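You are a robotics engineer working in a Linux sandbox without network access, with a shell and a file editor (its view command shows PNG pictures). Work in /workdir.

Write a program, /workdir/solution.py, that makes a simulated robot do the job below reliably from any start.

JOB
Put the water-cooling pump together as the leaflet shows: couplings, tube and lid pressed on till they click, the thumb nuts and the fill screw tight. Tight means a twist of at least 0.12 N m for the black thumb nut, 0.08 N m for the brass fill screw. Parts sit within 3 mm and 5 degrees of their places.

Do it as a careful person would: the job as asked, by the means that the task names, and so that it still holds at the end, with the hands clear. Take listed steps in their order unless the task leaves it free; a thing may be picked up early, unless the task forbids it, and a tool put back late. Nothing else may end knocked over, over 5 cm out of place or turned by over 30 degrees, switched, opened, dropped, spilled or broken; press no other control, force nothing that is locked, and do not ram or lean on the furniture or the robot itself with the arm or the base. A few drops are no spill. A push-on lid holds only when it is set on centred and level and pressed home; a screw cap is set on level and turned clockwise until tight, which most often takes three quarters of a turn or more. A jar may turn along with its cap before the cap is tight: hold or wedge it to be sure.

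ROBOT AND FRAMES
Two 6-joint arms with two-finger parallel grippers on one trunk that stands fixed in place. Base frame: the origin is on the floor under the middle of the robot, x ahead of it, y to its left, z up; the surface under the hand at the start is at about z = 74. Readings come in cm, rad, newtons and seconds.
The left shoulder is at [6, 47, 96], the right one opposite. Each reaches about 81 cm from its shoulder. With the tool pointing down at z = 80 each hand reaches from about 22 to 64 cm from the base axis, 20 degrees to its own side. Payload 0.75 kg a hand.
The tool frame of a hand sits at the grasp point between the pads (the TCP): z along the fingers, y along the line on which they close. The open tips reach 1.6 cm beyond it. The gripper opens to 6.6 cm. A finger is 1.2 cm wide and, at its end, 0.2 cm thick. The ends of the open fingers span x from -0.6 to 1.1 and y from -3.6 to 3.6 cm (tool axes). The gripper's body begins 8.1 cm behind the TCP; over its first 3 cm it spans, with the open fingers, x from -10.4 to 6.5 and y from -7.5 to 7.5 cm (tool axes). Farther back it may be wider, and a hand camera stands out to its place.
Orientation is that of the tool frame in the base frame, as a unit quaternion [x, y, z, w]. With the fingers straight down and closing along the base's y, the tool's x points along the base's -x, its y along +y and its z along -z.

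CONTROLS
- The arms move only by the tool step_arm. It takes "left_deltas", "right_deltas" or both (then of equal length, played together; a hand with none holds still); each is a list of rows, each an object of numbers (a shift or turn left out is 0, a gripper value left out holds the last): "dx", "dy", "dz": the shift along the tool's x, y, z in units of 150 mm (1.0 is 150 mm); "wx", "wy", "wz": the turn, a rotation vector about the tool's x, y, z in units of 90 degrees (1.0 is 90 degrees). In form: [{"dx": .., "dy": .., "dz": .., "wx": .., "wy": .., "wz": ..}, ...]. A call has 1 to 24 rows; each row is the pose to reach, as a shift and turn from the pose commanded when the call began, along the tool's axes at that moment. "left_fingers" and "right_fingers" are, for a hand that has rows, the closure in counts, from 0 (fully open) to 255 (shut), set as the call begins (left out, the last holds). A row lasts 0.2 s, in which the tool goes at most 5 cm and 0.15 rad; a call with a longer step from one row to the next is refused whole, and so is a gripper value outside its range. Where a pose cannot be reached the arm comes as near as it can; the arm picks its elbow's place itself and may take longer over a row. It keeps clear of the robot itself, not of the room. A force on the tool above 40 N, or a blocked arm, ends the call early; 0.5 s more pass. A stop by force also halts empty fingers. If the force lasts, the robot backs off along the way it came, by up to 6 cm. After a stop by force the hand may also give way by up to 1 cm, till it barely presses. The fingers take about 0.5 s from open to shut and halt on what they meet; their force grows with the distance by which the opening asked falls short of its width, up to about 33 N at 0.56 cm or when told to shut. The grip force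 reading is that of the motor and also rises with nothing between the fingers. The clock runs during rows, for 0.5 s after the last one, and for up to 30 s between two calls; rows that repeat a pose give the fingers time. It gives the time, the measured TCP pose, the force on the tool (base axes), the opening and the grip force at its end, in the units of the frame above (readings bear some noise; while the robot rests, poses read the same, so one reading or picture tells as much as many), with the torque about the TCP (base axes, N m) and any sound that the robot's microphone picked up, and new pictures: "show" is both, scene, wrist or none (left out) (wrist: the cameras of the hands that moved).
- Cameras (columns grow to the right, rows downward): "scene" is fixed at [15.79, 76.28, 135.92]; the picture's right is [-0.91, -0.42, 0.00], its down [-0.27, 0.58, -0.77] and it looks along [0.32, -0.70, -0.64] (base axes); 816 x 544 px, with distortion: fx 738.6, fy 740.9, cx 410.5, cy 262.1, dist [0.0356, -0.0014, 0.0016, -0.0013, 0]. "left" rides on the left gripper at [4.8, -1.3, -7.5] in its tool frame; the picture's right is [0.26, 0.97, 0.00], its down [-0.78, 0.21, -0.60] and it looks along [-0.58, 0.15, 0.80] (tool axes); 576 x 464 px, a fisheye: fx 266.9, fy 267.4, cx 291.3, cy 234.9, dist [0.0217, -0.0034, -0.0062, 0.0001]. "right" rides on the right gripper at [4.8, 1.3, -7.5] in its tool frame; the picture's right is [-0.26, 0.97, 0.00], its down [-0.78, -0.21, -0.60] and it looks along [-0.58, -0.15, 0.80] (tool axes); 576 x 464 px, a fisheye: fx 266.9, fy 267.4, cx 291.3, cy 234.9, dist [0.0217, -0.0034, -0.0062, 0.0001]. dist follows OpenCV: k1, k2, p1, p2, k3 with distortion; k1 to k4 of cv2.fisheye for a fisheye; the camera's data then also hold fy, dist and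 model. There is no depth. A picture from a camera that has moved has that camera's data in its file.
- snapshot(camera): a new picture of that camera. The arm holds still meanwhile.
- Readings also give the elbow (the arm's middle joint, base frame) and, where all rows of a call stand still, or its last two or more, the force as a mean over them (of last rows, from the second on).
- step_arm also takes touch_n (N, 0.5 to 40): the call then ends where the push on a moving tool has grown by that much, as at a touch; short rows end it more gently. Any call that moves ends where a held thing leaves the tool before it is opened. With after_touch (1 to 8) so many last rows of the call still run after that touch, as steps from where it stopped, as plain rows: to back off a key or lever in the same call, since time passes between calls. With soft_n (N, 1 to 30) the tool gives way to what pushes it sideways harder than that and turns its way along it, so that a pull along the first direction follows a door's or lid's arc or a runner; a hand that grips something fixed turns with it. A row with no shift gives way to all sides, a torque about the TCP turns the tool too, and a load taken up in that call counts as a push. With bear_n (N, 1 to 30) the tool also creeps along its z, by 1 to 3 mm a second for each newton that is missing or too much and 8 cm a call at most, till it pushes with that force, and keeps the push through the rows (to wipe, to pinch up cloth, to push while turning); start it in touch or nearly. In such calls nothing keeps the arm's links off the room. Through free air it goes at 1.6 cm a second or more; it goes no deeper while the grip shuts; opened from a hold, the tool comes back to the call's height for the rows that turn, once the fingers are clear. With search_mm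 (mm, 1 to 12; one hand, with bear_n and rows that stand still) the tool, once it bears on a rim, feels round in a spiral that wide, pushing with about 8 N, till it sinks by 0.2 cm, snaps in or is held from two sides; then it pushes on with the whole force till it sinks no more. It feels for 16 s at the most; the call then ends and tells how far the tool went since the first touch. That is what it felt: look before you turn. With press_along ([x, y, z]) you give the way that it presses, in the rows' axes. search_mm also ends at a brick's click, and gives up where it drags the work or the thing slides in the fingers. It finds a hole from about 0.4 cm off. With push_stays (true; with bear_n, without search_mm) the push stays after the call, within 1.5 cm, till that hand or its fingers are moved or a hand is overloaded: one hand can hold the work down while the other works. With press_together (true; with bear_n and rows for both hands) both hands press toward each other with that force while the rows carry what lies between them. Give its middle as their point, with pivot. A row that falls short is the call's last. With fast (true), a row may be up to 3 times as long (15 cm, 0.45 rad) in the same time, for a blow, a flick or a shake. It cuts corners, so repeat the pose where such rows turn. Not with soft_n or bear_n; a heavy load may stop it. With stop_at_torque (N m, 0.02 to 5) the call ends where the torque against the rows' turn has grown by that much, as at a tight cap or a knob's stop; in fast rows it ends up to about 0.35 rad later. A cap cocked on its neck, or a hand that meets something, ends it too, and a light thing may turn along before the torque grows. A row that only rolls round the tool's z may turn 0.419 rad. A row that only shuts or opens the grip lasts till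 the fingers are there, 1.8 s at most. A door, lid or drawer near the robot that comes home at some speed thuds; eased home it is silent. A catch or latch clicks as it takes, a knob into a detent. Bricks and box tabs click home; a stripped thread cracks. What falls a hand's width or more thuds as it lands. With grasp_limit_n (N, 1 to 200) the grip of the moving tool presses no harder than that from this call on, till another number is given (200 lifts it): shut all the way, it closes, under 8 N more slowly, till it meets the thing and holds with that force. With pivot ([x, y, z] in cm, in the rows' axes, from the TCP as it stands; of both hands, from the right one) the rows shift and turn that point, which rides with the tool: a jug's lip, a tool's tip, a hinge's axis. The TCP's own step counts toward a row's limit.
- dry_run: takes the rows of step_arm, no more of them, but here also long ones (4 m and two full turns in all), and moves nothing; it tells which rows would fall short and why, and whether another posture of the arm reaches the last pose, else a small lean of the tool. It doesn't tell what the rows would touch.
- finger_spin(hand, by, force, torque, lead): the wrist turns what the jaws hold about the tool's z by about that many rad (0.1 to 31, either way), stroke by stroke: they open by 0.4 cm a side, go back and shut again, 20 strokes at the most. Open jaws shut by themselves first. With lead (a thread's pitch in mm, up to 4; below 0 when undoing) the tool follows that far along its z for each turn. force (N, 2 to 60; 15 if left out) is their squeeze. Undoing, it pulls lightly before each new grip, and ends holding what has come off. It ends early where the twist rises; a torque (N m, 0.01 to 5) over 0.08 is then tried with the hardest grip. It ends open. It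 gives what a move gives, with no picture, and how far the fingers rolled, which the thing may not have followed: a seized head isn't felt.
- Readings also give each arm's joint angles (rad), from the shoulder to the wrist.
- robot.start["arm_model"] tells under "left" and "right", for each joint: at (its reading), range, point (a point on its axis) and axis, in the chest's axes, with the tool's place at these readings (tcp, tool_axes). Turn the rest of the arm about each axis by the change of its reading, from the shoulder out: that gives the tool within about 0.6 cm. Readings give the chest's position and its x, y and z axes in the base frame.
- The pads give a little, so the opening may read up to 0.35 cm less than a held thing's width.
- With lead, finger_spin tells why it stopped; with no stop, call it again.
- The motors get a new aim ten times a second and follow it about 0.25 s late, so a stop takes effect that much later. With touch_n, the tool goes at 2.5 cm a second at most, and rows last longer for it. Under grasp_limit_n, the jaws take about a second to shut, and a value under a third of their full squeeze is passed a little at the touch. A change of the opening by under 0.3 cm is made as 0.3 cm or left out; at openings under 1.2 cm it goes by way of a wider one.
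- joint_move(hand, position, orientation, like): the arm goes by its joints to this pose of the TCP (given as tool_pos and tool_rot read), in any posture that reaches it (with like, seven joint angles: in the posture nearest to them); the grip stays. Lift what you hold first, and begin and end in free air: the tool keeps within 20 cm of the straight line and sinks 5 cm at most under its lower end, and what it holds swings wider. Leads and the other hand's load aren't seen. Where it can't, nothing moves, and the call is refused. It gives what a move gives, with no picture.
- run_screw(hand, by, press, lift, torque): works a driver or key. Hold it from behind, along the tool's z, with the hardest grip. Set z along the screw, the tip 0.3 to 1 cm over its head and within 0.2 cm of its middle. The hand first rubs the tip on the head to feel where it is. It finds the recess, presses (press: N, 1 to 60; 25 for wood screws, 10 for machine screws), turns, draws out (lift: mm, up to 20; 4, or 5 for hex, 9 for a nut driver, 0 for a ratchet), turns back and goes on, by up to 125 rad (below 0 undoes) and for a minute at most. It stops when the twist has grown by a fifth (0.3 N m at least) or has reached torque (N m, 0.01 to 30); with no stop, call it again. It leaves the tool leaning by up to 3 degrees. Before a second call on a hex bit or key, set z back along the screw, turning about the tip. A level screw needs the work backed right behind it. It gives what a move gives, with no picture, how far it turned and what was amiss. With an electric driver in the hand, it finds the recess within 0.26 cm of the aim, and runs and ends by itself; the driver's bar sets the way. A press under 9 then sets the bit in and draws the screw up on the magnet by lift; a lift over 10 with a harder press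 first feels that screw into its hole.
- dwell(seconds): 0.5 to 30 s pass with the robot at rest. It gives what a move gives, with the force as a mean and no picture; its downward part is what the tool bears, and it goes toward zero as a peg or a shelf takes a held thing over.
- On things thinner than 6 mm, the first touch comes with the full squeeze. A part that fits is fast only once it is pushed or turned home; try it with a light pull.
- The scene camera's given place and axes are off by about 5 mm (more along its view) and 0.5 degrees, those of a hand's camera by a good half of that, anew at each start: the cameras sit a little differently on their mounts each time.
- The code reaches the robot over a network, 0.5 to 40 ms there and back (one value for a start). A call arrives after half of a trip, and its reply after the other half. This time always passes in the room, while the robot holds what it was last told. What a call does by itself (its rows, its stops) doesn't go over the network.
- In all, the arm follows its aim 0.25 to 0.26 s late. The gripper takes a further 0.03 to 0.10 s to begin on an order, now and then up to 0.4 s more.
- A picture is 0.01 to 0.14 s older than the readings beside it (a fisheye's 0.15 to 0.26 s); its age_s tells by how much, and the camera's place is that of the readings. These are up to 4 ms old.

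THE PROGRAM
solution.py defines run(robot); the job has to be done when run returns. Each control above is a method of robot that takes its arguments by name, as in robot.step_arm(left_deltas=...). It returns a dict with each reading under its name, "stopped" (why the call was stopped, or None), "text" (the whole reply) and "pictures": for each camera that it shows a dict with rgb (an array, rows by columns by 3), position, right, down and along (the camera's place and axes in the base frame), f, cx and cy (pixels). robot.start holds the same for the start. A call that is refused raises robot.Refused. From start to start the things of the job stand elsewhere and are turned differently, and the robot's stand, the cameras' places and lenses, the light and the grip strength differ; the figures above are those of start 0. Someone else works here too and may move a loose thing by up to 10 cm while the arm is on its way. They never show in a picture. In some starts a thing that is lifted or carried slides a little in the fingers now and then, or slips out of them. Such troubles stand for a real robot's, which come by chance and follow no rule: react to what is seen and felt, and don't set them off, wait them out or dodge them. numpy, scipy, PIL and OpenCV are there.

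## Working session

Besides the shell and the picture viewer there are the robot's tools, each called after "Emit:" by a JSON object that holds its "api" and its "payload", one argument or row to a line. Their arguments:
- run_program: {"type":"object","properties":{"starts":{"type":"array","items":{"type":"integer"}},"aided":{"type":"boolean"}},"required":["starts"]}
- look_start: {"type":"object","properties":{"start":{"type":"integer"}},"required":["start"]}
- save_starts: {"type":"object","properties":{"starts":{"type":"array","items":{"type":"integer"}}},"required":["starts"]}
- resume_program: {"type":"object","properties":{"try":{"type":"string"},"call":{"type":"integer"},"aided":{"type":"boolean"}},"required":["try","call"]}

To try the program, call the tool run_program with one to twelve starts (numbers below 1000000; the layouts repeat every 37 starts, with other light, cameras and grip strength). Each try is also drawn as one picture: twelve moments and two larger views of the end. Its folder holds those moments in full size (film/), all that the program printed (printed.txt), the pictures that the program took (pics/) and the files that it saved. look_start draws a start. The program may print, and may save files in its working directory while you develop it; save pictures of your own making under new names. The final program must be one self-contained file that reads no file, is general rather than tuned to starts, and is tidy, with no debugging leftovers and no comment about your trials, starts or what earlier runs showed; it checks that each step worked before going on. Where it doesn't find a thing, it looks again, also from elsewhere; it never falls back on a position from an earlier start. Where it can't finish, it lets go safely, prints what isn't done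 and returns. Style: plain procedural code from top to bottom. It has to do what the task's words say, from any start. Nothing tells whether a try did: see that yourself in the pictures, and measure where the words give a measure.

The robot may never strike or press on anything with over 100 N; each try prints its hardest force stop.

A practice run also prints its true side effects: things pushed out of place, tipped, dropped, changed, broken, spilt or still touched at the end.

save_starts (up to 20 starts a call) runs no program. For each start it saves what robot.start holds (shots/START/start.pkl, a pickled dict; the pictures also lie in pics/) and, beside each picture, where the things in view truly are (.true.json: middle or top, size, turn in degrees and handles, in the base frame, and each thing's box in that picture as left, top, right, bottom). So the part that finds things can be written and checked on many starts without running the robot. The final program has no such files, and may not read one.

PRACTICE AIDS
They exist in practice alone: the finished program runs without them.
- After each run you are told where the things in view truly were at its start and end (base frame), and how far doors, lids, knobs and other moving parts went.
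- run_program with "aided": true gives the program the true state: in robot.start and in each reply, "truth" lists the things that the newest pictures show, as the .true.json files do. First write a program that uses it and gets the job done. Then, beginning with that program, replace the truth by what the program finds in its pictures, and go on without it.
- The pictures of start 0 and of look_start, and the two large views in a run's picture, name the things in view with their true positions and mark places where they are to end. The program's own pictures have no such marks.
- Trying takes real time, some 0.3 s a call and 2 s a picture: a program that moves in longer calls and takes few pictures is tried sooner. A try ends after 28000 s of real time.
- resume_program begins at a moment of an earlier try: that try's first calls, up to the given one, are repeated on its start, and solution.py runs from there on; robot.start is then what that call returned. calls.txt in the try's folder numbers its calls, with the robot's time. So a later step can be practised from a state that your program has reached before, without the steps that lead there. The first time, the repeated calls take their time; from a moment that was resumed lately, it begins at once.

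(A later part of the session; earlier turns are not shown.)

```bash
cd /workdir && cat src/f_see.py src/h_afind.py
```

```text
# ---------------------------------------------------------------- the things on the table

TABLE = 74.0
THINGS = {}
MOUNTED = {}
TURNED = {}
LAST_SEEN = {}
HUNCHES = {}
UNSEEN = set()


def kind(name):
    return name.rstrip("0123456789 ")


def raised(shape, offset):
    return [{**s, "low": s["low"] + offset, "high": s["high"] + offset} if "low" in s else
            {**s, "xy": s["xy"] + offset[:2], "z": (s["z"][0] + offset[2], s["z"][1] + offset[2])} for s in shape]


def shape_of(name):
    """A thing's solids; the body's include every part that is mounted on it."""
    parts = MOUNTED.items() if name == "body" else ()
    return SHAPES[kind(name)] + [s for part, seat in parts for s in raised(SHAPES[kind(part)], seat)]


def bounds(shape):
    """Middle and radius of a ball around a shape."""
    low = np.min([s["low"] if "low" in s else np.r_[s["xy"] - s["r"], s["z"][0]] for s in shape], 0)
    high = np.max([s["high"] if "low" in s else np.r_[s["xy"] + s["r"], s["z"][1]] for s in shape], 0)
    return (low + high) / 2, norm(high - low) / 2


def middle(name, T=None):
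    return at(THINGS[name] if T is None else T, bounds(shape_of(name))[0])


def forget(name):
    LAST_SEEN[name] = THINGS.pop(name)
    HUNCHES.pop(name, None)
    for arm in ARM.values():
        if arm["held"] == name:
            arm["held"] = None


def around(T, centre, sideways, height, tilt, turn):
    return T, centre, np.diag([sideways, sideways, height, tilt, tilt, turn]) ** 2


def neighbours(pic, name, T):
    """The other things that overlap this one in the picture."""
    eye, near = pic["T"][:3, 3], []

    def cone(thing, pose):
        ray = middle(thing, pose) - eye
        return ray, np.arcsin(min(1.0, bounds(shape_of(thing))[1] / norm(ray)))

    ray, size = cone(name, T)
    for thing, pose in THINGS.items():
        other_ray, other_size = cone(thing, pose)
        if thing != name and angle_between(ray, other_ray) < size + other_size:
            near.append((shape_of(thing), pose))
    return near


def shoot(hand):
    """A picture from the hand's camera, with the readings that go with it."""
    time.sleep(0.5)  # a picture is older than the readings beside it, so the arm has to be at rest
    shot = call("snapshot", camera=hand)["pictures"][hand]
    return {**shot, "hand": hand, "q": ARM[hand]["q"], "opening": ARM[hand]["width"]}


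def develop(shot):
    """The picture balanced, placed by the calibrated arm, and with the fingers blanked."""
    hand, arm, gain = shot["hand"], ARM[shot["hand"]], balance(shot["rgb"])
    if gain is not None:
        arm["gain"] = gain
    T = forward(hand, shot["q"] + arm["zero"])
    pic = {**prepare(shot, arm["gain"]), "hand": hand, "q": shot["q"], "T": T @ arm["mount"]}
    hide_fingers(pic, T, shot["opening"])
    return pic


def look(hand):
    return develop(shoot(hand))


def in_view(hand, T, points):
    """Which points the hand's camera would see, past the open fingers, with the tool at T."""
    camera = {**ARM[hand]["camera"], "T": T @ ARM[hand]["mount"]}
    return is_free(camera, project(camera, points))


def find_mount(hand, shots):
    """Finds where the camera sits on the hand, from the open fingers in the mean of its pictures."""
    arm, mean = ARM[hand], np.mean([shot["rgb"] for shot in shots], 0)
    arm["gain"] = np.median([gain for shot in shots for gain in [balance(shot["rgb"])] if gain is not None], 0)
    pic, bare = (prepare({**shots[0], "rgb": rgb}, arm["gain"]) for rgb in (mean, np.maximum(mean, 70 / arm["gain"])))
    given, model = forward(hand, shots[0]["q"]), finger_edges(OPEN)
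    prior = around(given, pic["T"][:3, 3], 0.25, 0.25, 0.005, 0.005)
    starts = [slide(bare, model, shifted(given, depth * pic["T"][:3, 2]), 24)[1] for depth in (-0.6, 0, 0.6)]
    T = max((fit(bare, model, start, prior, reaches=(12, 6, 3)) for start in starts), key=lambda found: found[1])[0]
    T = fit(pic, model, T, prior, reaches=(2, 2))[0]
    note("mount", hand, gap(inv(given) @ pic["T"], inv(T) @ pic["T"]) * [1, 1, 1, 57, 57, 57])
    arm["mount"] = arm["seen mount"] = inv(T) @ pic["T"]
    hide_fingers(pic, T, OPEN)
    arm["camera"] = {key: pic[key] for key in ("f", "fy", "cx", "cy", "dist")}
    coarse = np.indices(pic["free"].shape)[::-1, ::2, ::2].transpose(1, 2, 0) + 0.5
    arm["camera"]["free"] = cv2.erode(pic["free"], np.ones((21, 21), np.uint8))
    arm["camera"]["rays"] = rays({**pic, "T": frame()}, coarse)


def refit(pic, name, T, spread, reach=0):
    """Pose, score, edge count and covariance of a thing that is about at T."""
    shape, near = shape_of(name), neighbours(pic, name, T)
    prior = around(T, middle(name, T), *spread)
    if reach:
        T = slide(pic, shape, T, reach, near)[1]
    return fit(pic, shape, T, prior, near)


def relocate(pic, name, P, spread, reach):
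    """As refit, for a resting thing that may also have been turned a little."""
    best = refit(pic, name, P, spread, reach)
    for turn in (0.08, -0.08, 0.17, -0.17) if kind(name) in OBLONG or not stance(P) else ():
        if best[1] < CONVINCING[kind(name)]:
            T = refit(pic, name, twisted(P, np.r_[0, 0, 0, turn * Z], middle(name, P)), spread, reach)[0]
            best = max(best, refit(pic, name, twisted(P, gap(P, T) * [1, 1, 0, 0, 0, 1], P[:3, 3]), spread, 6),
                       key=lambda found: found[1])
    return best

# ---------------------------------------------------------------- finding things

# The colour that marks a thing, the heights on its axis where that shows, its least and greatest area (cm2).
MARKS = {
    "body": ("black", (2.8,), 35, 170), "top": ("white", (1.8,), 30, 130),
    "fitting holder": ("pink", (0.4,), 30, 110), "seal holder": ("pink", (0.7,), 15, 75),
    "lid": ("black", (1.3,), 7, 34), "impeller": ("yellow", (1.9,), 2, 16), "screw": ("yellow", (1.2,), 1, 8),
    "strainer": ("blue", (0.6, 2.8, 5.3), 0.5, 12), "ring": ("red", (0.2,), 1.5, 14), "nut": ("black", (0.7,), 1, 5.5),
    "tube": ("black", (0.6,), 2, 26), "coupling": ("grey", (1.6,), 0.3, 8),
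}
SHOWS_AS = {"black": set(LOOKS), "grey": set(LOOKS), "white": set(LOOKS) - {"black"}, "pink": {"pink"}, "red": {"red"},
            "yellow": {"orange", "brown", "brass"}, "blue": {"blue", "mesh"}}
LANDMARKS = ("body", "top", "fitting holder", "seal holder", "lid", "impeller")
# Poses of the left hand that show the table (x, y, z, yaw, pitch); the right hand's are their mirror images.
SURVEY = [(28, 16, 89, -30, -15), (30, 24, 100, 0, 5), (32, 32, 90, 60, -10), (38, 40, 91, -20, 10),
          (38, 34, 89, -120, -15), (46, 34, 93, -90, 0), (50, 26, 89, -50, -15), (44, 10, 89, -150, -15),
          (40, 10, 92, 0, 15), (49, 10, 89, 60, -15)]
CONVINCING = {**dict.fromkeys(MARKS, 0.68), "tube": 0.52, "coupling": 0.5}
ASKEW = 2
LEAFLET = [box(0.3, 44, 0, 30.6, "white")]
CELLS = np.stack(np.meshgrid(np.arange(10, 90, 0.5), np.arange(-60, 60, 0.5), TABLE), -1)[:, :, 0]


def colour_mask(pic, colour):
    light, red, blue = hues(pic["rgb"])
    neutral = (np.abs(red) < 0.2) & (np.abs(blue) < 0.12)
    mask = {"green": (np.abs(red + 0.32) < 0.1) & (np.abs(blue + 0.17) < 0.08) & (light > 75),
            "black": (pic["rgb"].max(2) < np.where(red + blue < -0.38, 36, 80)) & (red < 0.25) & (np.abs(blue) < 0.4),
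            "white": neutral & (light > 140), "grey": neutral & (light > 85),
            "pink": (red > 0.15) & (blue > -0.12), "red": (red > 0.6) & (blue > -0.25),
            "yellow": blue < -0.4, "blue": (blue > 0.22) & (red < -0.25)}[colour]
    return mask.astype(np.uint8) & pic["free"]


def covered(pic, things):
    """The pixels in which these (shape, pose) things show."""
    grid, eye = ARM[pic["hand"]]["camera"]["rays"], pic["T"][:3, 3]
    d = grid.reshape(-1, 3) @ pic["T"][:3, :3].T
    hit = np.zeros(len(d), np.uint8)
    for shape, T in things:
        centre, radius = bounds(shape)
        ray = at(T, centre) - eye
        near = np.flatnonzero(d @ ray > np.sqrt(ray @ ray - radius ** 2) if norm(ray) > radius else hit == 0)
        hit[near[cast(shape, at(inv(T), eye), d[near] @ T[:3, :3])[0] < np.inf]] = 1
    return cv2.resize(cv2.dilate(hit.reshape(grid.shape[:2]), np.ones((3, 3))), pic["free"].shape[::-1]) > 0


def strip_border(pic, mask):
    """Takes the mat's white border out of a mask, except where something thicker lies on it."""
    index, thick = np.nonzero(mask), np.zeros_like(mask)
    points = on_level(pic, np.c_[index[::-1]], TABLE)
    scale = np.linalg.norm(points - pic["T"][:3, 3], axis=1) / pic["f"]
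    thick[index] = cv2.distanceTransform(mask, cv2.DIST_L2, 5)[index] * scale > 0.58
    mask[index] = cv2.dilate(thick, np.ones((11, 11)))[index] | (np.abs(on_mat(points) + 0.5) > 1.4)


def blobs(pic, colour, anywhere):
    """The pixel lists of the patches of a colour that no known thing accounts for."""
    mask = cv2.morphologyEx(colour_mask(pic, colour), cv2.MORPH_CLOSE, np.ones((3, 3)))
    known = [([s for s in shape_of(name) if s["look"] in SHOWS_AS[colour]], T) for name, T in THINGS.items()]
    mask[covered(pic, [thing for thing in known if thing[0]] + list(OBSTACLES.values()))] = 0
    if colour == "grey" and mask.any():
        strip_border(pic, mask)
    _, labels, stats, _ = cv2.connectedComponentsWithStats(mask)
    green = colour_mask(pic, "green")
    for i in np.flatnonzero(stats[1:, cv2.CC_STAT_AREA] > 15) + 1:
        patch = (labels == i).astype(np.uint8)
        rim = (cv2.dilate(patch, np.ones((15, 15))) - patch) & pic["free"]
        if anywhere or (rim & green).sum() > 0.2 * rim.sum():
            yield np.argwhere(patch)[:, ::-1]


def orientations(name, stances, axis):
    """The ways in which a thing may rest whose patch is longest along this heading."""
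    turns = [spin(axis + yaw) for yaw in YAWS]
    upright = {"body": [turns[i] for i in (0, 1, 11, 12, 13, 23)], "top": turns[::12], "fitting holder": turns[::12],
               "seal holder": turns[:12]}.get(name, turns[:1])
    lying = [R @ rot(90 * DEG * X) for R in turns]
    leaning = [rot(tilt * DEG * way(yaw)) @ R for tilt in (25, 50, 72, 108, 130, 155) for yaw in YAWS[::2]
               for R in upright]
    ways = {1: upright, 0: lying, -1: [R @ rot(np.pi * X) for R in upright], ASKEW: leaning}
    return [R for s in stances for R in ways[s] if name != "ring" or R[2, 2] > 0.1]


def support(pic, pixel):
    """The height at which the ray of a pixel meets a known thing or the table."""
    eye, ray = pic["T"][:3, 3], rays(pic, pixel)
    depth = paint(eye, ray[None], [(shape_of(name), T) for name, T in THINGS.items()])[0][0]
    return max(TABLE, eye[2] - depth * abs(ray[2]))


def guesses(pic, name, stances, spread, anywhere=False):
    """Score, pose and covariance of each patch of a picture that could be this thing."""
    colour, heights, least, most = MARKS[kind(name)]
    if name == "body" and "top" in MOUNTED:
        colour, heights, least, most = "white", (5.8,), 20, 170
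    eye, found = pic["T"][:3, 3], []
    for pixels in blobs(pic, colour, anywhere):
        floor = support(pic, pixels.mean(0)) if ASKEW in stances else TABLE
        points = on_level(pic, pixels, floor + heights[0])
        centre, scatter = points.mean(0), np.cov(points[:, :2].T)
        reach = norm(centre - eye)
        beside = "mat" in STATE and on_mat(centre[None])[0] < -9
        if beside or not (least < len(pixels) * (reach / pic["f"]) ** 2 < most and reach < 46 and 12 < centre[0] < 78):
            continue
        tries, axis = [], heading(np.linalg.eigh(scatter)[1][:, 1])
        for R, height in itertools.product(orientations(name, stances, axis), heights):
            P = resting(name, R, centre, floor)
            mark = at(P, height * Z)
            P = shifted(P, on_level(pic, project(pic, centre), mark[2]) - mark)
            tries.append(slide(pic, shape_of(name), P, max(3, 0.5 * np.sqrt(scatter.trace()) * pic["f"] / reach)))
        for _, P in sorted(tries, key=lambda t: -t[0])[:3]:
            P, score, count, cov = refit(pic, name, resting(name, P[:3, :3], middle(name, P), floor), spread)
            if score > 0.5 and count > 14:
                found.append((score * count / (count + 5), P, cov))
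    return sorted(found, key=lambda f: -f[0])


def shows(pic, name, T):
    """Whether most of a thing at T would be in the picture, and near enough."""
    points = at(T, thing_points(name)[::3, :3])
    return norm(middle(name, T) - pic["T"][:3, 3]) < 44 and is_free(pic, project(pic, points)).mean() > 0.6


def examine(pics, name, T):
    """How well all pictures bear out a thing at T, and the pose that they agree on."""
    views = [pic for pic in pics if shows(pic, name, T)]
    for reach in (4, 0):
        fits = [refit(pic, name, T, (0.25, 0.08, 0.005, 0.1), reach) for pic in views]
        fits = [f for f in fits if f[2] > 10]
        if not fits:
            return 0.0, T
        weights = np.array([f[2] * f[1] ** 4 + 1e-9 for f in fits])
        twist = weights @ np.array([gap(T, f[0]) for f in fits]) / weights.sum()
        T = twisted(T, twist * [1, 1, 0, 0, 0, 1], T[:3, 3])
    counts = np.sqrt([f[2] for f in fits])
    return (counts @ [f[1] for f in fits] + 0.35 * 3) / (counts.sum() + 3), T


def is_gone(pics, name):
    """Whether the pictures show that a thing which no hand holds has left its place."""
    if any(arm["held"] == name for arm in ARM.values()) or sum(shows(pic, name, THINGS[name]) for pic in pics) < 3:
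        return False
    return examine(pics, name, THINGS[name])[0] < CONVINCING[kind(name)] - 0.25


def triangulate(pics, name, T, cov):
    """The pose, with height and tilt, that the pictures together give a thing that is about at T."""
    shape, noise = shape_of(name), np.diag([0.08, 0.08, 0.08, 0.03, 0.03, 0.03]) ** 2
    for reach, pic in itertools.product((9, 4), [pic for pic in pics if shows(pic, name, T)]):
        near = neighbours(pic, name, T)
        prior = (T, middle(name, T), cov + noise)
        U, score, _, known = fit(pic, shape, slide(pic, shape, T, reach, near)[1], prior, near)
        if score > CONVINCING[kind(name)] - 0.1:
            T, cov = U, known
    return T


def on_seat(name, T):
    """Whether a part at T is on its seat, or stands in it."""
    if name not in SEATS or "body" not in THINGS or T[2, 2] < 0.97:
        return False
    return norm((at(inv(THINGS["body"]), T[:3, 3]) - SEATS[name] - 0.3 * Z) / [0.45, 0.45, 0.9]) < 1


def identify(pics, names, stances, anywhere):
    """Enters things of one kind where the pictures show them best."""
    name, tried, askew = names[0], [], ASKEW in stances
    spread = (0.5, 0.8, 0.2, 0.15) if askew else (0.5, 0.08, 0.005, 0.15)
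    found = [g for pic in pics for g in guesses(pic, name, stances, spread, anywhere)]
    if askew and name in LAST_SEEN and "body" in THINGS:
        found.append((1, THINGS["body"] @ frame(SEATS[name] + 0.3 * Z), np.diag([0.2, 0.2, 0.4, 0.1, 0.1, 0.02]) ** 2))
    for _, P, cov in sorted(found, key=lambda f: -f[0]):
        P = P if askew else resting(name, P[:3, :3], middle(name, P))
        if len(tried) < 8 + 4 * len(names) and all(norm(gap(t[0], P) * [1, 1, 1, 2, 2, 2]) > 0.8 for t in tried):
            tried.append((P, *examine(pics, name, triangulate(pics, name, P, cov) if askew else P)))
    for _, score, P in sorted(tried, key=lambda t: -t[1] - 0.04 * (stance(t[2]) == stances[0])):
        note("seen", name, score, middle(name, P), P[:3, 2])
        apart = name == "ring" or on_seat(name, P) or room(scenery(), P, np.r_[middle(name, frame()), 0][None]) > 0.5
        points = thing_points(name)
        if names and apart and above_table(P, points) > -0.4 and (askew or from_pump(P, points) > -0.38):
            if score > CONVINCING[kind(name)]:
                HUNCHES.pop(names[0], None)
                THINGS[names.pop(0)] = P
            elif score > HUNCHES.get(names[0], (0.3, None))[0]:
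                HUNCHES[names[0]] = (score, P)


def calibrate(pics):
    """Finds the large things, and from them the errors of both arms."""
    sightings, poses = [], {}
    for name in LANDMARKS:
        found = [(pic, *g) for pic in pics for g in guesses(pic, name, (1,), (2, 1, 0.06, 0.1))[:1] if g[0] > 0.65]
        groups = [[f for f in found if norm(gap(g[2], f[2]) * [1, 1, 0, 0, 0, 4]) < 5] for g in found]
        group = max(groups, key=lambda g: sum(f[1] ** 4 for f in g), default=[])
        note("landmark", name, len(found), len(group), [round(f[1], 2) for f in group])
        if group:
            P = max(group, key=lambda f: f[1])[2]
            poses[name] = frame(np.r_[P[:2, 3], TABLE], spin(heading(P[:3, 0])))
            sightings += [sighting(pic, name, T, cov) for pic, _, T, cov in group]
    for reach in (12, 5, None):
        THINGS.update(adjust(sightings, poses, HANDS))
        poses, sightings = dict(THINGS), []
        for pic in pics:
            arm = ARM[pic["hand"]]
            pic["T"] = forward(pic["hand"], pic["q"] + arm["zero"]) @ arm["mount"]
            for name in (name for name in poses if reach and shows(pic, name, poses[name])):
                T, score, count, cov = refit(pic, name, poses[name], (2, 1, 0.06, 0.08), reach)
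                if score > 0.7 and count > 25:
                    sightings.append(sighting(pic, name, T, cov))


def table_map(pics, colour):
    """For each cell of the table, the share of the pictures that show it in this colour."""
    hits, views = np.zeros(CELLS.shape[:2]), np.full(CELLS.shape[:2], 0.01)
    for pic in pics:
        pixels = project(pic, CELLS)
        seen = is_free(pic, pixels) & (np.linalg.norm(CELLS - pic["T"][:3, 3], axis=2) < 60)
        hits += seen * sample(colour_mask(pic, colour), pixels, cv2.INTER_NEAREST)
        views += seen
    return (hits / views).astype(np.float32)


def cell(image, points):
    return sample(image, np.clip((points[..., :2] - CELLS[0, 0, :2]) / 0.5, 0, np.array(image.shape[::-1]) - 1))


def on_mat(points):
    """How far these points are inside the mat's border."""
    return cell(STATE["mat"], points)


def map_table(pics):
    """Finds the border of the mat, and the leaflet that leans behind the work."""
    green, white = table_map(pics, "green"), table_map(pics, "white")
    _, labels, stats, _ = cv2.connectedComponentsWithStats(cv2.erode((green > 0.4).astype(np.uint8), np.ones((3, 3))))
    mat = np.argwhere(labels == 1 + stats[1:, cv2.CC_STAT_AREA].argmax())[:, ::-1]
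    inside = cv2.fillConvexPoly(np.zeros(green.shape, np.uint8), cv2.convexHull(mat.astype(np.int32)), 1)
    depth, beyond = (cv2.distanceTransform(mask, cv2.DIST_L2, 5) for mask in (inside, 1 - inside))
    STATE["mat"] = 0.5 * (depth - beyond + 1)
    feet, best = CELLS[40:-40, 70:150].reshape(-1, 3), (0.25, None)
    for yaw in np.arange(-30, 31, 1.5) * DEG:
        line = feet[:, None] + np.outer(np.arange(-20.5, 21), way(yaw + 90 * DEG))
        score = (cell(green, line - 0.8 * way(yaw)) * cell(white, line + 0.8 * way(yaw))).mean(1)
        best = max(best, (score.max(), frame(feet[score.argmax()], spin(yaw) @ nod(30 * DEG))), key=lambda b: b[0])
    note("leaflet", best[0], best[1] is not None and best[1][:3, 3])
    if best[1] is not None:
        OBSTACLES["leaflet"] = (LEAFLET, best[1])


def inventory(pics, effort):
    """Enters the things that are missing: 1 on the mat, 2 also beside it or tipped over, 3 also askew or perched."""
    if "ring" not in THINGS and "ring" not in MOUNTED and "seal holder" in THINGS:
        score, P = examine(pics, "ring", shifted(THINGS["seal holder"], 1.33 * Z))
        if score > 0.68:
            THINGS["ring"] = P
    for stage, part in itertools.product(range(effort), MARKS):
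        names = [name for name in missing() if kind(name) == part]
        if names and (stage < 2 or names[0] in SEATS):
            lost = names[0] in LAST_SEEN
            usual = stance(LAST_SEEN[names[0]]) if lost else int(part not in ("tube", "coupling"))
            others = [s for s in (1, 0, -1) if s != usual and (stage or lost) and names[0] in SEATS]
            identify(pics, names, [usual] + others + [ASKEW] * (stage == 2), stage > 0)


def missing():
    return [name for name in ("body", "fitting holder", "seal holder", *SEATS) if name not in {**THINGS, **MOUNTED}]
```

```bash
cd /workdir && cat src/e_move.py && cat hx.py && cat ed.py && cat t28.py && cat build.py
```

```text
# ---------------------------------------------------------------- moving the arms

STATE = {}


class Mishap(Exception):
    """A step did not go as planned."""


SETBACKS = (Mishap, LookupError, ValueError)


def read(reply):
    for hand in HANDS:
        if hand + "_tool_pos" in reply:
            arm = ARM[hand]
            turn = Rotation.from_quat(reply[hand + "_tool_rot"]).as_matrix()
            arm["q"] = backward(hand, frame(reply[hand + "_tool_pos"], turn))
            arm["width"] = reply[hand + "_gripper_width"]
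            arm["force"] = np.array(reply[hand + "_wrist_force"])
            if arm["held"]:
                THINGS[arm["held"]] = tool(hand) @ arm["grip"]


def call(control, **args):
    try:
        reply = getattr(STATE["robot"], control)(**args)
    except STATE["robot"].Refused as refusal:
        raise Mishap("the robot refused a call: %s" % refusal) from None
    read(reply)
    STATE["clicked"] |= bool(re.search(r"heard:.*(snap|click)", reply["text"]))
    return reply


def row(base, T):
    d = inv(base) @ T
    values = np.r_[d[:3, 3] / 15, rotvec(d[:3, :3]) / (90 * DEG)]
    return dict(zip(("dx", "dy", "dz", "wx", "wy", "wz"), map(float, values)))


def play(hand, aims, **options):
    """Sends a list of motor aims as rows. Returns the last reply."""
    arm, last, poses = ARM[hand], forward(hand, ARM[hand]["aim"]), []
    for aim in aims:
        T = forward(hand, aim)
        step = gap(last, T)
        parts = int(max(norm(step[:3]) / 4.5, norm(step[3:]) / 0.14)) + 1
        poses += [twisted(last, step * (k + 1) / parts, last[:3, 3]) for k in range(parts)]
        last = T
    show = options.pop("show", "none")
    for first in range(0, len(poses), 24):
        base, chunk = forward(hand, arm["aim"]), poses[first:first + 24]
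        reply = call("step_arm", **{hand + "_deltas": [row(base, T) for T in chunk]},
                     show=show if first + 24 >= len(poses) else "none", **options)
        arm["aim"] = backward(hand, chunk[-1])
        short = re.search(r"short by ([\d.]+) cm", reply["text"])
        if short and float(short[1]) < 1.5 and not reply["stopped"]:
            arm["aim"] = arm["q"] - SAG
        elif short or reply["stopped"]:
            arm["aim"] = arm["q"].copy()
            raise Mishap(reply["stopped"] or "a pose is out of reach")
    return reply


def between(hand, A, B, share, arc):
    """A pose on the way from A to B: on the straight line, or on the arc that the joints make."""
    T = forward(hand, (1 - share) * backward(hand, A) + share * backward(hand, B))
    return T if arc else frame((1 - share) * A[:3, 3] + share * B[:3, 3], T[:3, :3])


def move(hand, T, pace=3.0, free=True, arc=False, **options):
    """Takes the tool to T, aiming each joint beyond its goal by what friction holds back."""
    arm, start = ARM[hand], tool(hand)
    turn = np.abs(backward(hand, T) - backward(hand, start)).max()
    length = max(norm(gap(start, T)[:3]) / pace, turn / (0.05 * pace), 0.1)
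    times = np.linspace(0, 1, int(np.ceil(length * 1.4 + 0.8)) + 1)[1:]
    settled, side, aims = arm["q"].copy(), np.zeros(6), []
    for s in 0.6 * np.sin(times * np.pi / 2) + 0.4 * times * (2 - times):
        q = backward(hand, between(hand, start, T, s, arc)) - arm["zero"]
        moves = np.abs(q - settled) > SLACK
        side, settled = np.where(moves, np.sign(q - settled), side), np.where(moves, q, settled)
        aims.append(q - SAG + side * FRICTION)
    reply = play(hand, aims + [aims[-1], q - SAG if free else aims[-1]], **options)
    if free:
        arm["aim"] += np.clip(arm["q"] - q, -0.02, 0.02) * np.where(side, 0.5, 0.2)
    return reply


def pressing(hand, T, force):
    """The motor aims with which the tool, stopped at T, pushes straight down with this force."""
    q = backward(hand, T)
    extra = -force * jacobian(hand, q)[2] / STIFFNESS
    return q - ARM[hand]["zero"] - SAG + extra + np.sign(extra) * FRICTION * [0, 1, 1, 0, 0, 0]
"""Dev harness: runs src/ with logging, truth comparisons and checkpoints."""
import glob,pickle,sys,time,os,traceback
SRC=os.environ.get('SRC','/workdir/src')
for f in sorted(glob.glob(SRC+'/[a-y]_*.py')): exec(compile(open(f).read(),f,'exec'))
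np.set_printoptions(suppress=True,precision=2,linewidth=200)
N=[0];TRUTH={'all':[],'now':[]};LOOKLOG=[];MOVELOG=[];OUT=[None];LAST={}
KIND={'pump body':'body','orange impeller':'impeller','red seal ring':'ring','white pump top':'top','blue strainer':'strainer','black thumb nut':'nut','chrome hose coupling':'coupling','clear reservoir tube':'tube','black reservoir lid':'lid','brass fill screw':'screw','fitting holder':'fitting holder','seal holder':'seal holder'}
def log(*a):
    if OUT[0] is None: OUT[0]=open('log.txt','a')
    print(f"{N[0]:4d}",*[round(float(x),2) if isinstance(x,(float,np.floating)) else x for x in a],file=OUT[0],flush=True)
note=log
_print=print
def print(*a,**k):
    if 'file' in k: return _print(*a,**k)
    if sys.exc_info()[0] not in (None,Mishap): log('CRASH',traceback.format_exc())
    log('PRINT',*a);LAST.setdefault('msgs',[]).append(f"{N[0]} "+' '.join(map(str,a)))
_call=call
def call(control,**a):
    N[0]+=1;r=_call(control,**a);LAST['r']=r;LAST['t']=r.get('t',LAST.get('t'))
    if r.get('truth') and control=='snapshot':
        TRUTH['now']=r['truth']
        for t in r['truth']:
            if t['name']=='pump body': TRUTH['b']=t
    extra=[l for l in r['text'].split('\n') if l and not l.startswith(('t:','left_','right_','chest','left joints','right joints','truth','stops so far'))]
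    if control=='step_arm' and (extra or r['stopped']) and not any('torque grew' in x for x in extra): log('  >',[x[:200] for x in extra] or r['stopped'])
    if control=='step_arm':
        h='left' if 'left_deltas' in a else 'right';MOVELOG.append((N[0],h,ARM[h]['q'].copy(),ARM[h]['force'].copy(),ARM[h]['width'],ARM[h]['held']))
    return r
def pose_of(name): return THINGS[name] if name in THINGS else THINGS['body']@frame(MOUNTED[name])
def truth_of(name):
    C=[t for t in TRUTH['now'] if KIND.get(t['name'])==kind(name)]
    return min(C,key=lambda t:norm(np.array(t['centre'])-middle(name,pose_of(name)))) if C else None
def seen(tag,name,*a):
    fresh=LAST['r'].get('pictures');off=at(inv(THINGS['body']),pose_of(name)[:3,3])-SEATS[name]
    if not fresh and tag in SNAP and TRUTH['now']: call('snapshot',camera=STATE['busy']);fresh=True
    t=truth_of(name) if fresh else None;s=''
    if t and 'b' in TRUTH:
        b=TRUTH['b'];B=frame(b['centre'][:2]+[74],spin(b['yaw']*DEG));p=at(inv(B),t['centre'][:2]+[t['foot_top_z'][0]])-SEATS[name]
        e=tool(STATE['busy'])[:3,:3].T@THINGS['body'][:3,:3]@(off-p)
        s=f"TRUE {p} tilt {t['tilt']} yaw {t['yaw']-b['yaw']:.0f} ERR {e} {STATE['busy']}"
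    log(tag,name,off,*a,s)
SNAP=set()
def draw(pic,items,z=2,gamma=.7):
    im=(255*(pic['rgb'][...,::-1]/255.)**gamma).astype(np.uint8)
    im=cv2.resize(im,None,fx=z,fy=z,interpolation=cv2.INTER_CUBIC)
    for k,(sh,T) in enumerate(items):
        e=edges(pic,sh,T,[it for j,it in enumerate(items) if j!=k])
        for u in e['pixels']: cv2.circle(im,tuple(((u+.5)*z-.5).round().astype(int)),1 if z>2 else 0,(255,0,255) if k==0 else (0,255,255),-1)
    return im
def show(pic,*names):
    for d in LOOKLOG[::-1]:
        if d['n']==pic['n']: d.update(after={k:v.copy() for k,v in THINGS.items()},names=names);break
_shoot=shoot;_develop=develop
def shoot(h):
    shot=_shoot(h);a=ARM[h];shot['n']=N[0]
    os.makedirs('raw',exist_ok=True);cv2.imwrite(f'raw/{N[0]:04d}.png',shot['rgb'][:390,:,::-1],[cv2.IMWRITE_PNG_COMPRESSION,1])
    LOOKLOG.append(dict(n=N[0],hand=h,shot={k:v for k,v in shot.items() if k!='rgb'},q=a['q'].copy(),w=a['width'],held=a['held'],grip=a.get('grip'),taken=a.get('taken'),things={k:v.copy() for k,v in THINGS.items()},mounted=dict(MOUNTED),truth=LAST['r'].get('truth')))
    return shot
def develop(shot):
    pic=_develop(shot);pic['n']=shot.get('n');h=shot['hand']
    for d in LOOKLOG[::-1]:
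        if d['n']==pic['n']: d.update(T=pic['T'],tool=pic['T']@inv(ARM[h]['mount']),gain=ARM[h]['gain']);break
    return pic
def survey_shots(run):
    raw(run,10);out=[]
    for d in LAST['looks'][:20]: out.append({**d['shot'],'rgb':cv2.imread(f"/workdir/runs/{run}/raw/{d['n']:04d}.png")[...,::-1],'hand':d['hand'],'q':d['q'],'opening':d['w'],'n':d['n']})
    return out
def state(): return (ARM,THINGS,MOUNTED,LAST_SEEN,OBSTACLES,FAILED,N,TRUTH,TURNED)
def save_logs(): pickle.dump((LOOKLOG,MOVELOG),open('logs.pkl','wb'))
LIMIT={'mishaps':9,'t':3200}
def mark(name):
    if len(LAST.get('msgs',[]))>=LIMIT['mishaps'] or LAST['t']>LIMIT['t']: raise RuntimeError('dev guard')
    log('=====',name,'t',LAST['t'],'cpu',time.process_time());os.makedirs('ck',exist_ok=True)
    pickle.dump((state(),{k:v for k,v in STATE.items() if k!='robot'}),open(f"ck/{N[0]}_{LAST['t']:.1f}_{ARM['left']['q'].sum()+ARM['right']['q'].sum():.3f}.pkl",'wb'));save_logs()
def restore(f):
    old,st=pickle.load(open(f,'rb'));STATE.update(st)
    for a,b in zip(state(),old): a.clear();a.update(b) if isinstance(a,dict) else a.extend(b)
def resume(robot):
    STATE['robot']=robot;s=robot.start;LAST['t']=s['t'];LAST['r']=s
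    for f in sorted(glob.glob('/workdir/runs/*/ck/*.pkl'),key=lambda f:abs(float(os.path.basename(f).split('_')[1])-s['t']))[:20]:
        restore(f)
        if all(norm(forward(h,ARM[h]['q'])[:3,3]-s[h+'_tool_pos'])<.1 for h in HANDS): log('resumed',f);return
    raise SystemExit('no checkpoint')
def main(robot,upto=None):
    try:
        if robot.start['t']>0: resume(robot);assemble();finish()
        else: run(robot)
    except Exception: log('CRASH',traceback.format_exc());_print(traceback.format_exc()[-400:])
    save_logs();log('END t',LAST['t'],'cpu',time.process_time())
    _print(len(MOUNTED),'mounted;',len(LAST.get('msgs',[]))-1,'mishaps')
def raw(run,n,after=True):
    if LAST.get('run')!=run:
        LAST['run']=run;LAST['looks']=pickle.load(open(f'/workdir/runs/{run}/logs.pkl','rb'))[0]
        restore(max(glob.glob(f'/workdir/runs/{run}/ck/*.pkl'),key=lambda f:int(os.path.basename(f).split('_')[0])))
    d=min(LAST['looks'],key=lambda d:abs(d['n']-n));rgb=cv2.imread(f"/workdir/runs/{run}/raw/{d['n']:04d}.png")[...,::-1]
    pic=prepare({**d['shot'],'rgb':rgb},d['gain']);pic.update(T=d['T'],hand=d['hand'],q=d['q'],n=d['n']);hide_fingers(pic,d['tool'],d['w'])
    THINGS.clear();THINGS.update(d.get('after',d['things']) if after else d['things']);MOUNTED.clear();MOUNTED.update(d['mounted'])
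    ARM[d['hand']].update(q=d['q'],width=d['w'],held=d['held'],grip=d['grip'],taken=d['taken']);return pic,d
import re
def sub(f,a,b):
    f='/workdir/src/'+f;s=open(f).read();assert s.count(a)==1,(f,a,s.count(a));open(f,'w').write(s.replace(a,b))
def swap(f,name,new):
    f='/workdir/src/'+f;s=open(f).read();i=s.index('\ndef %s('%name)+1;m=re.search(r'\n\n\n|\n\Z',s[i:]);open(f,'w').write(s[:i]+new.strip('\n')+s[i+m.start():])
from hx import *
import hx
P=lambda *a:hx._print(*a,flush=True)
hx.note=lambda *a:None
restore(glob.glob('runs/054_start169/ck/648_*')[0])
name='nut 4'
P({h:ARM[h]['zero'] for h in HANDS})
def line(g):
    h=g['hand'];q=joints_for(h,g['tool']);R=forward(h,q)
    P(h,g['pitch'],round(heading(-g['tool'][:3,0])/DEG),round(g['cost'],2),g['tool'][:3,3],'read',R[:3,3],'trunk %.2f'%from_trunk(R),q)
for g in itertools.islice(relay_plans(name),12): line(g)
P('grasps')
for g in moving_grasps(name,scenery())[:30]: line(g)
P('awk')
for g in sorted(grasps(name,THINGS[name],[MOVING['nut']],(-35,-48,-56,35,48,56,64),scenery()),key=lambda g:-from_trunk(forward(g['hand'],joints_for(g['hand'],g['tool']))))[:15]: line(g)
"""Builds final.py from src/ without the dev hooks, and reports unused names."""
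import ast,glob,re,sys,builtins
text=''.join(open(f).read() for f in sorted(glob.glob('/workdir/src/[a-y]_*.py')))
tree=ast.parse(text);lines=text.split('\n');drop=set()
for n in ast.walk(tree):
    if isinstance(n,ast.Expr) and isinstance(n.value,ast.Call) and isinstance(n.value.func,ast.Name) and n.value.func.id in('note','show','seen','mark'):
        drop|=set(range(n.lineno-1,n.end_lineno))
out='\n'.join(l for i,l in enumerate(lines) if i not in drop)
out=re.sub(r'\n+(# -{20,})',r'\n\n\n\1',out)
open('/workdir/final.py','w').write(out)
tree=ast.parse(out)
loads=lambda t:{n.id for n in ast.walk(t) if isinstance(n,ast.Name) and isinstance(n.ctx,ast.Load)}
stores=lambda t:{n.id for n in ast.walk(t) if isinstance(n,ast.Name) and isinstance(n.ctx,ast.Store)}
used=loads(tree);top=set()
for n in tree.body:
    names={n.name} if isinstance(n,(ast.FunctionDef,ast.ClassDef)) else {a.asname or a.name for a in n.names} if isinstance(n,(ast.Import,ast.ImportFrom)) else {x for t in getattr(n,'targets',[]) for x in stores(t)}
    for x in names:
        if x in top: print('twice',x)
        if x not in used and x!='run': print('unused top',x)
    top|=names
for n in tree.body:
    if isinstance(n,ast.FunctionDef):
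        args={a.arg for m in ast.walk(n) if isinstance(m,ast.arguments) for a in m.args+m.kwonlyargs+[v for v in (m.vararg,m.kwarg) if v]}
        inner={m.name for m in ast.walk(n) if isinstance(m,ast.FunctionDef) and m is not n}|{m.name for m in ast.walk(n) if isinstance(m,ast.ExceptHandler) and m.name}
        for x in (stores(n)|args)-loads(n)-{'_'}: print('unused local',n.name,x)
        for x in loads(n)-stores(n)-args-inner-top-set(dir(builtins)): print('undefined',n.name,x)
        for x in (stores(n)|args|inner)&top:
            if '-s' in sys.argv: print('shadows',n.name,x)
print(len(out.split('\n')),'lines; longest',max(map(len,out.split('\n'))),'; over 125:',[i+1 for i,l in enumerate(out.split('\n')) if len(l)>125])
```

```bash
cd /workdir && cat src/d_arm.py && cat src/b_models.py && cat t29.py t30.py t31.py su.py
```

```text
# ---------------------------------------------------------------- arm models

HANDS = ("left", "right")
JOINTS = [0, 1, 3, 4, 5, 6]
OPEN = 6.6
ARM = {}


def other(hand):
    return HANDS[1 - HANDS.index(hand)]


def spin(angle):
    c, s = np.cos(angle), np.sin(angle)
    return np.array([[c, -s, 0], [s, c, 0], [0, 0, 1]])


def nod(angle):
    c, s = np.cos(angle), np.sin(angle)
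    return np.array([[c, 0, s], [0, 1, 0], [-s, 0, c]])


def pointing(yaw, pitch=0.0):
    """Fingers down with the camera looking along yaw; pitch lifts the fingertips that way."""
    return spin(yaw) @ nod(np.pi - pitch)


def read_arm_model(start, hand):
    model = start["arm_model"][hand]
    points = np.array(model["point"])[JOINTS] + start["chest position"]
    upper, sign = points[2] - points[1], np.sign(model["axis"][0][2])
    signs = np.array([sign, 1, 1, sign, 1, sign])
    ARM[hand] = {
        "shoulder": points[1], "signs": signs, "range": np.sort(np.array(model["range"])[JOINTS] * signs[:, None]),
        "links": (norm(upper), norm(points[4] - points[2]),
                  norm(np.array(model["tcp"]) + start["chest position"] - points[4])),
        "crank": angle_between(upper, Z) * np.sign(upper @ way(sign * model["at"][0])) - model["at"][1],
        "zero": np.zeros(6), "held": None, "gain": np.ones(3)}


def forward(hand, q):
    arm = ARM[hand]
    base = spin(q[0])
    forearm = base @ nod(q[1] + q[2])
    R = forearm @ spin(q[3]) @ nod(q[4]) @ spin(q[5])
    upper = base @ nod(q[1] + arm["crank"])[:, 2]
    return frame(arm["shoulder"] + np.array([upper, forearm[:, 2], R[:, 2]]).T @ arm["links"], R)


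def backward(hand, T):
    """Joint angles for a tool pose, elbow up and wrist bent down; stretched where it is too far."""
    arm = ARM[hand]
    a, b, c = arm["links"]
    wrist = T[:3, 3] - c * T[:3, 2] - arm["shoulder"]
    span = norm(wrist)
    bend = np.arccos(np.clip((span ** 2 - a * a - b * b) / (2 * a * b), -1, 1))
    upper = np.arccos(wrist[2] / span) - np.arctan2(b * np.sin(bend), a + b * np.cos(bend))
    R = (spin(heading(wrist)) @ nod(upper + bend)).T @ T[:3, :3]
    return np.array([heading(wrist), upper - arm["crank"], bend + arm["crank"], np.arctan2(R[1, 2], R[0, 2]),
                     np.arccos(np.clip(R[2, 2], -1, 1)), np.arctan2(R[2, 1], -R[2, 0])])


def jacobian(hand, q):
    T = forward(hand, q)
    return np.array([gap(T, forward(hand, q + 1e-4 * e)) / 1e-4 for e in np.eye(6)]).T


def joints_for(hand, T, margin=0.03):
    """The motor angles that truly put the tool at T, or None where that is out of reach."""
    true = backward(hand, T)
    q = true - ARM[hand]["zero"]
    low, high = ARM[hand]["range"].T
    within = (q > low + margin).all() and (q < high - margin).all()
    return q if within and 0.4 < q[2] < 2.7 and true[2] > 0.25 and q[4] > 0.15 and abs(q[3]) < 2 else None


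def tool(hand):
    """Where the tool truly is, by the last reading."""
    return forward(hand, ARM[hand]["q"] + ARM[hand]["zero"])


def radial(hand, p):
    return heading(p - ARM[hand]["shoulder"])


def stretch(hand, p):
    return norm((p - ARM[hand]["shoulder"])[:2])


def adjust(sightings, poses, hands):
    """Finds the motors' zero errors, the cameras' mounts and the poses of things on the table.

    A sighting is (hand, motor angles, key of the thing, its pose in the camera's frame, information).
    """
    keys = sorted({s[2] for s in sightings})
    start = {h: 12 * i for i, h in enumerate(hands)}
    start.update({k: 12 * len(hands) + 3 * i for i, k in enumerate(keys)})
    x = np.zeros(12 * len(hands) + 3 * len(keys))
    spread = np.r_[[0.03, 0.012, 0.012, 0.04, 0.04, 0.04, 0.025, 0.02, 0.035, 0.004, 0.004, 0.004] * len(hands),
                   [5, 5, 0.5] * len(keys)]
    for h in hands:
        x[start[h]:start[h] + 6] = ARM[h]["zero"]

    def mount(h, v):
        return twisted(ARM[h]["seen mount"], v, np.zeros(3))

    def thing(k, v):
        return twisted(poses[k], np.r_[v[:2], 0, 0, 0, v[2]], poses[k][:3, 3])

    def miss(s, v):
        camera = forward(s[0], s[1] + v[:6]) @ mount(s[0], v[6:12])
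        return gap(s[3], inv(camera) @ thing(s[2], v[12:]))

    for robust in (30, 10, 4, 3, 3):
        H, g = np.diag(spread ** -2.0), -x / spread ** 2
        for s in sightings:
            index = np.r_[start[s[0]] + np.arange(12), start[s[2]] + np.arange(3)]
            r = miss(s, x[index])
            J = np.array([miss(s, x[index] + 1e-5 * e) - r for e in np.eye(15)]).T / 1e-5
            W = s[4] / (1 + r @ s[4] @ r / robust ** 2)
            H[np.ix_(index, index)] += J.T @ W @ J
            g[index] -= J.T @ W @ r
        x += np.linalg.solve(H, g)
    for h in hands:
        ARM[h]["zero"] = x[start[h]:start[h] + 6]
        ARM[h]["mount"] = mount(h, x[start[h] + 6:start[h] + 12])
    return {k: thing(k, x[start[k]:start[k] + 3]) for k in keys}


def sighting(pic, key, T, cov):
    """What a fit tells about a thing's pose, in the frame of the camera."""
    turn = np.kron(np.eye(2), pic["T"][:3, :3].T)
    seen = inv(pic["T"]) @ T
    wobble = np.vstack([np.cross(np.eye(3), seen[:3, 3]).T, np.eye(3)]) * 0.002
    cov = turn @ cov @ turn.T + wobble @ wobble.T + np.diag([0.03, 0.03, 0.03, 0.002, 0.002, 0.002]) ** 2
    return pic["hand"], pic["q"], key, seen, np.linalg.inv(cov)


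# ---------------------------------------------------------------- the parts (cm, z up, foot at z = 0)

MAT, BESIDE_MAT = np.array([[100.0, 140, 117], [169, 157, 134]])
# Colour facing up, colour facing sideways, and how much of the brightness is mere reflection.
LOOKS = {
    "black": (52, 53, 55, 22, 29, 25, 0),
    "hole": (32, 33, 33, 28, 31, 30, 0),
    "pit": (88, 89, 87, 88, 89, 87, 0),
    "white": (203, 204, 201, 125, 137, 128, 0),
    "steel": (175, 175, 175, 100, 140, 117, 0.5),
    "bright": (175, 175, 175, 45, 45, 45, 0),
    "chrome": (160, 161, 160, 105, 130, 115, 1),
    "brass": (175, 140, 58, 80, 86, 31, 0.6),
    "orange": (202, 129, 64, 100, 60, 19, 0),
    "brown": (79, 43, 14, 79, 43, 14, 0),
    "red": (158, 58, 54, 106, 38, 37, 0),
    "blue": (62, 104, 173, 30, 58, 95, 0),
    "mesh": (66, 88, 88, 58, 79, 80, 0),
    "clear": (126, 148, 146, 110, 138, 128, 0.3),
    "pink": (168, 120, 131, 95, 60, 67, 0),
}


def box(length, width, z0, z1, look):
    half = np.array([length / 2, width / 2, 0])
    return {"low": -half + z0 * Z, "high": half + z1 * Z, "look": look}


def drum(diameter, z0, z1, look, xy=(0, 0), bore=0.0):
    return {"r": diameter / 2, "bore": bore / 2, "z": (z0, z1), "xy": np.array(xy, float), "look": look}


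def spot(diameter, z, look, xy=(0, 0)):
    return drum(diameter, z, z, look, xy)


STUDS = [(6.1, 1.9), (-6.1, -1.9), (6.1, -1.9), (-6.1, 1.9)]
PORTS = [(3.0, 1.5), (3.0, -1.5)]
WELL = (-1.8, 0.0)
SHAPES = {
    "body": [box(15.92, 8.7, 0.52, 0.53, "steel"), box(15.7, 8.5, 0, 0.5, "steel"), box(14, 5.6, 0.53, 4.05, "black"),
             drum(4.13, 4.05, 4.48, "bright", WELL, 3.53)] + [drum(0.45, 4.05, 6.9, "chrome", xy) for xy in STUDS],
    "top": [box(14, 5.6, 0, 2.19, "white"), drum(3.77, 2.19, 3.2, "white", WELL), spot(1.67, 3.201, "pit", WELL),
            drum(3.9, 2.39, 2.67, "red", WELL)] + [spot(0.62, 2.191, "hole", xy) for xy in STUDS]
           + [spot(1.08, 2.191, "pit", xy) for xy in PORTS],
    "impeller": [drum(2.79, 0, 1.35, "black"), drum(3.43, 1.35, 2.33, "orange"), spot(1.14, 2.331, "brown")],
    "ring": [drum(4.93, 0, 0.37, "red", bore=4.18)],
    "nut": [drum(1.56, 0, 1.39, "black")],
    "coupling": [drum(0.92, 0, 0.81, "chrome"), drum(1.71, 0.81, 2.07, "chrome"), drum(1.01, 2.07, 3.5, "chrome"),
                 spot(0.73, 3.501, "hole")],
    "strainer": [drum(1.6, 0, 1.26, "blue"), drum(1.55, 1.26, 5.0, "mesh"), drum(1.6, 5.0, 5.52, "blue")],
    "tube": [drum(4.86, 0, 1.23, "black", bore=4.03), drum(4.6, 1.23, 9.02, "clear", bore=4.3)],
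    "lid": [drum(3.7, 0, 0.82, "black", bore=1.31), drum(4.9, 0.82, 2.08, "black", bore=1.31)],
    "screw": [drum(1.15, 0, 0.8, "brass"), drum(2.12, 0.8, 2.0, "brass")],
    "seal holder": [box(6.8, 6.8, 0, 0.4, "pink"), box(1.6, 6.8, 0.4, 1.28, "pink"), drum(1.6, 1.28, 1.8, "pink")],
    "fitting holder": [box(19, 4, 0, 0.36, "pink")] + [
        drum(outer, 0.36, 1.31, "pink", (x, 0), inner)
        for x, outer, inner in ((-7.27, 1.92, 1.05), (-2.42, 1.92, 1.09), (2.43, 2.54, 1.72), (7.27, 2.13, 1.29))],
}

# The finger on the tool's +y side, with y counted from its pad.
FINGER_LINES = [((0.835, 0, 1.6), (-0.13, 0, 1.6), 8, 0.12, 0.85),
                ((-0.13, 0, 1.6), (-2.396, 0.61, -4.8), 16, 0.03, 0.7),
                ((0.835, 0.23, 1.6), (1.828, 2.21, -3.2), 16, 0.03, 0.7)]
FINGER_BODIES = [[(0.835, 0, 1.6), (-0.13, 0, 1.6), (0.835, 0.23, 1.6), (-0.13, 0.23, 1.6), (1.9, 0.5, -3.4),
                  (1.9, 2.25, -3.3), (-2.36, 0.61, -4.8), (-2.36, 2.6, -4.8)],
                 [(x, y, z) for y in (0.6, 2.6) for x, z in ((1.9, -3.4), (2.65, -4.0), (2.85, -4.8), (1, -5))],
                 [(x, y, z) for y in (0.6, 3.0) for x, z in ((2.4, -5.2), (2.4, -7.5), (-2.3, -7.5), (-2.3, -4.8))]]

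# Per joint: the sag under gravity, the lag from friction, errors too small to correct (rad), and N cm per rad.
SAG = np.array([0, 7.5, -4.5, 0, 3, 0]) / 1000
FRICTION = np.array([5.5, 12, 8.5, 4, 4, 4.5]) / 1000
SLACK = np.array([0.8, 1.2, 1.8, 2, 2, 4]) / 1000
STIFFNESS = np.array([60, 265, 227, 10, 37, 10]) * 100.0
from hx import *
import hx
P=lambda *a:hx._print(*a,flush=True)
hx.note=lambda *a:None
run='054_start169';raw(run,10);ims=[]
T=frame((19.19,-9.3,74))
for d in LAST['looks']:
    if d['n']<45 or 659<d['n']<715:
        pic,d=raw(run,d['n'])
        if shows(pic,'nut 4',T):
            U,s,c,_=refit(pic,'nut 4',T,(0.25,0.08,0.005,0.1),4);P(d['n'],d['hand'],round(s,2),c,pic['T'][:3,3])
            im=draw(pic,[(shape_of('nut'),U)],z=4);im=cv2.getRectSubPix(im,(300,300),tuple(map(float,project(pic,middle('nut',T))*4)))
            cv2.putText(im,f"{d['n']} {s:.2f}",(5,15),0,.5,(0,255,255),1);ims.append(im)
while len(ims)%4: ims.append(ims[0]*0)
cv2.imwrite('v/a.png',np.vstack([np.hstack(ims[i:i+4]) for i in range(0,len(ims),4)]))
import re,glob,numpy as np
rows=[]
for f in sorted(glob.glob('runs/05[0134]_*/log.txt')+glob.glob('runs/04[89]_*/log.txt')):
    L=open(f).read().split('\n')
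    for i,l in enumerate(L):
        m=re.match(r'\s*(\d+) threaded (nut \d|screw) \[(.*?)\] (True|False)',l)
        if m:
            p=re.search(r'pulled \[(.*?)\] \[(.*?)\]',L[i-1]);s=next(x for x in L[i::-1] if ' sunk ' in x)
            nxt=next(x for x in L[i:] if '=====' in x or 'PRINT' in x)
            bad='not on its thread' in nxt or 'not get tight' in nxt
            v=lambda t:np.array(t.split(),float)
            rows.append((f[5:17],m[1],m[2],m[4],bad,v(re.search(r'\[(.*?)\]',s)[1]),v(m[3]),v(p[1]),v(p[2])))
np.set_printoptions(precision=2,suppress=True)
for k in('nut','screw'):
    R=[r for r in rows if r[2].startswith(k)];G=[r for r in R if r[3]=='True' and not r[4]]
    print(k,len(R),len(G))
    for name,fn in dict(sunk=lambda r:r[5][2],z=lambda r:r[6][2],xy=lambda r:np.hypot(*r[6][:2]),dz=lambda r:r[7][2],f=lambda r:r[8][2],crit=lambda r:r[7][2]+.04*r[8][2]).items(): print(' ',name,np.percentile([fn(r) for r in G],[0,5,50,95,98,100]))
    for r in R:
        if not(r[3]=='True' and not r[4]): print('  ',*r)
    for r in sorted(G,key=lambda r:-r[6][2])[:5]: print('   hi',*r)
from hx import *
import hx
P=lambda *a:hx._print(*a,flush=True)
hx.note=lambda *a:None
run,a,b=sys.argv[1],int(sys.argv[2]),int(sys.argv[3]);raw(run,a)
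L,M=pickle.load(open(f'runs/{run}/logs.pkl','rb'));ev=[]
for n,h,q,f,w,held in M:
    if a<=n<=b: ev.append((n,'move',forward(h,q+ARM[h]['zero'])[:3,3],f,w))
for d in L:
    if a<=d['n']<=b and d['held']:
        T=d['tool'];C=[t for t in d['truth'] if KIND.get(t['name'])==kind(d['held'])]
        if C:
            t=min(C,key=lambda t:norm(np.array(t['centre'])-T[:3,3]));ev.append((d['n'],'   true in hand',at(inv(T),t['centre'][:2]+[np.mean(t['foot_top_z'])]),t['tilt'],t['foot_top_z']))
for e in sorted(ev,key=lambda e:e[0]): P(*e)
import sys,re,glob
for d in sorted(glob.glob(f'runs/{sys.argv[1]}_start*')):
    L=open(d+'/log.txt').read().split('\n');print('==',d,[l for l in L if ' END ' in l])
    S={}
    for l in L:
        m=re.match(r'\s*(\d+) stroke (nut \d|screw) \[.*?\] (\S+) (\S+) (\d) (\S+)(?: TRUE \[(.*?)\] tilt (\d+) yaw (-?\d+))?',l)
        if m: S.setdefault(m[2],[]).append(m)
        if 'PRINT' in l or 'CRASH' in l or ('  >' in l and 'snap' not in l): print('  ',l[:200])
    if len(sys.argv)>2:
        for n,ms in S.items():
            print('  ',n,len(ms),'turns',ms[-1][3],' '.join(f"{m[4]}/{m[5]}@{m[9]}" for m in ms[-6:]),'z',ms[-1][7] and ms[-1][7].split()[-1])
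    print('   tilts',[re.search(r'tilt (\d+)',l)[1] for l in L if ' clicked ' in l and 'tilt' in l],'relays',sum(' relay ' in l for l in L),'sinks',sum(' sunk ' in l for l in L),'nudges',sum(' squeezed ' in l for l in L))
```

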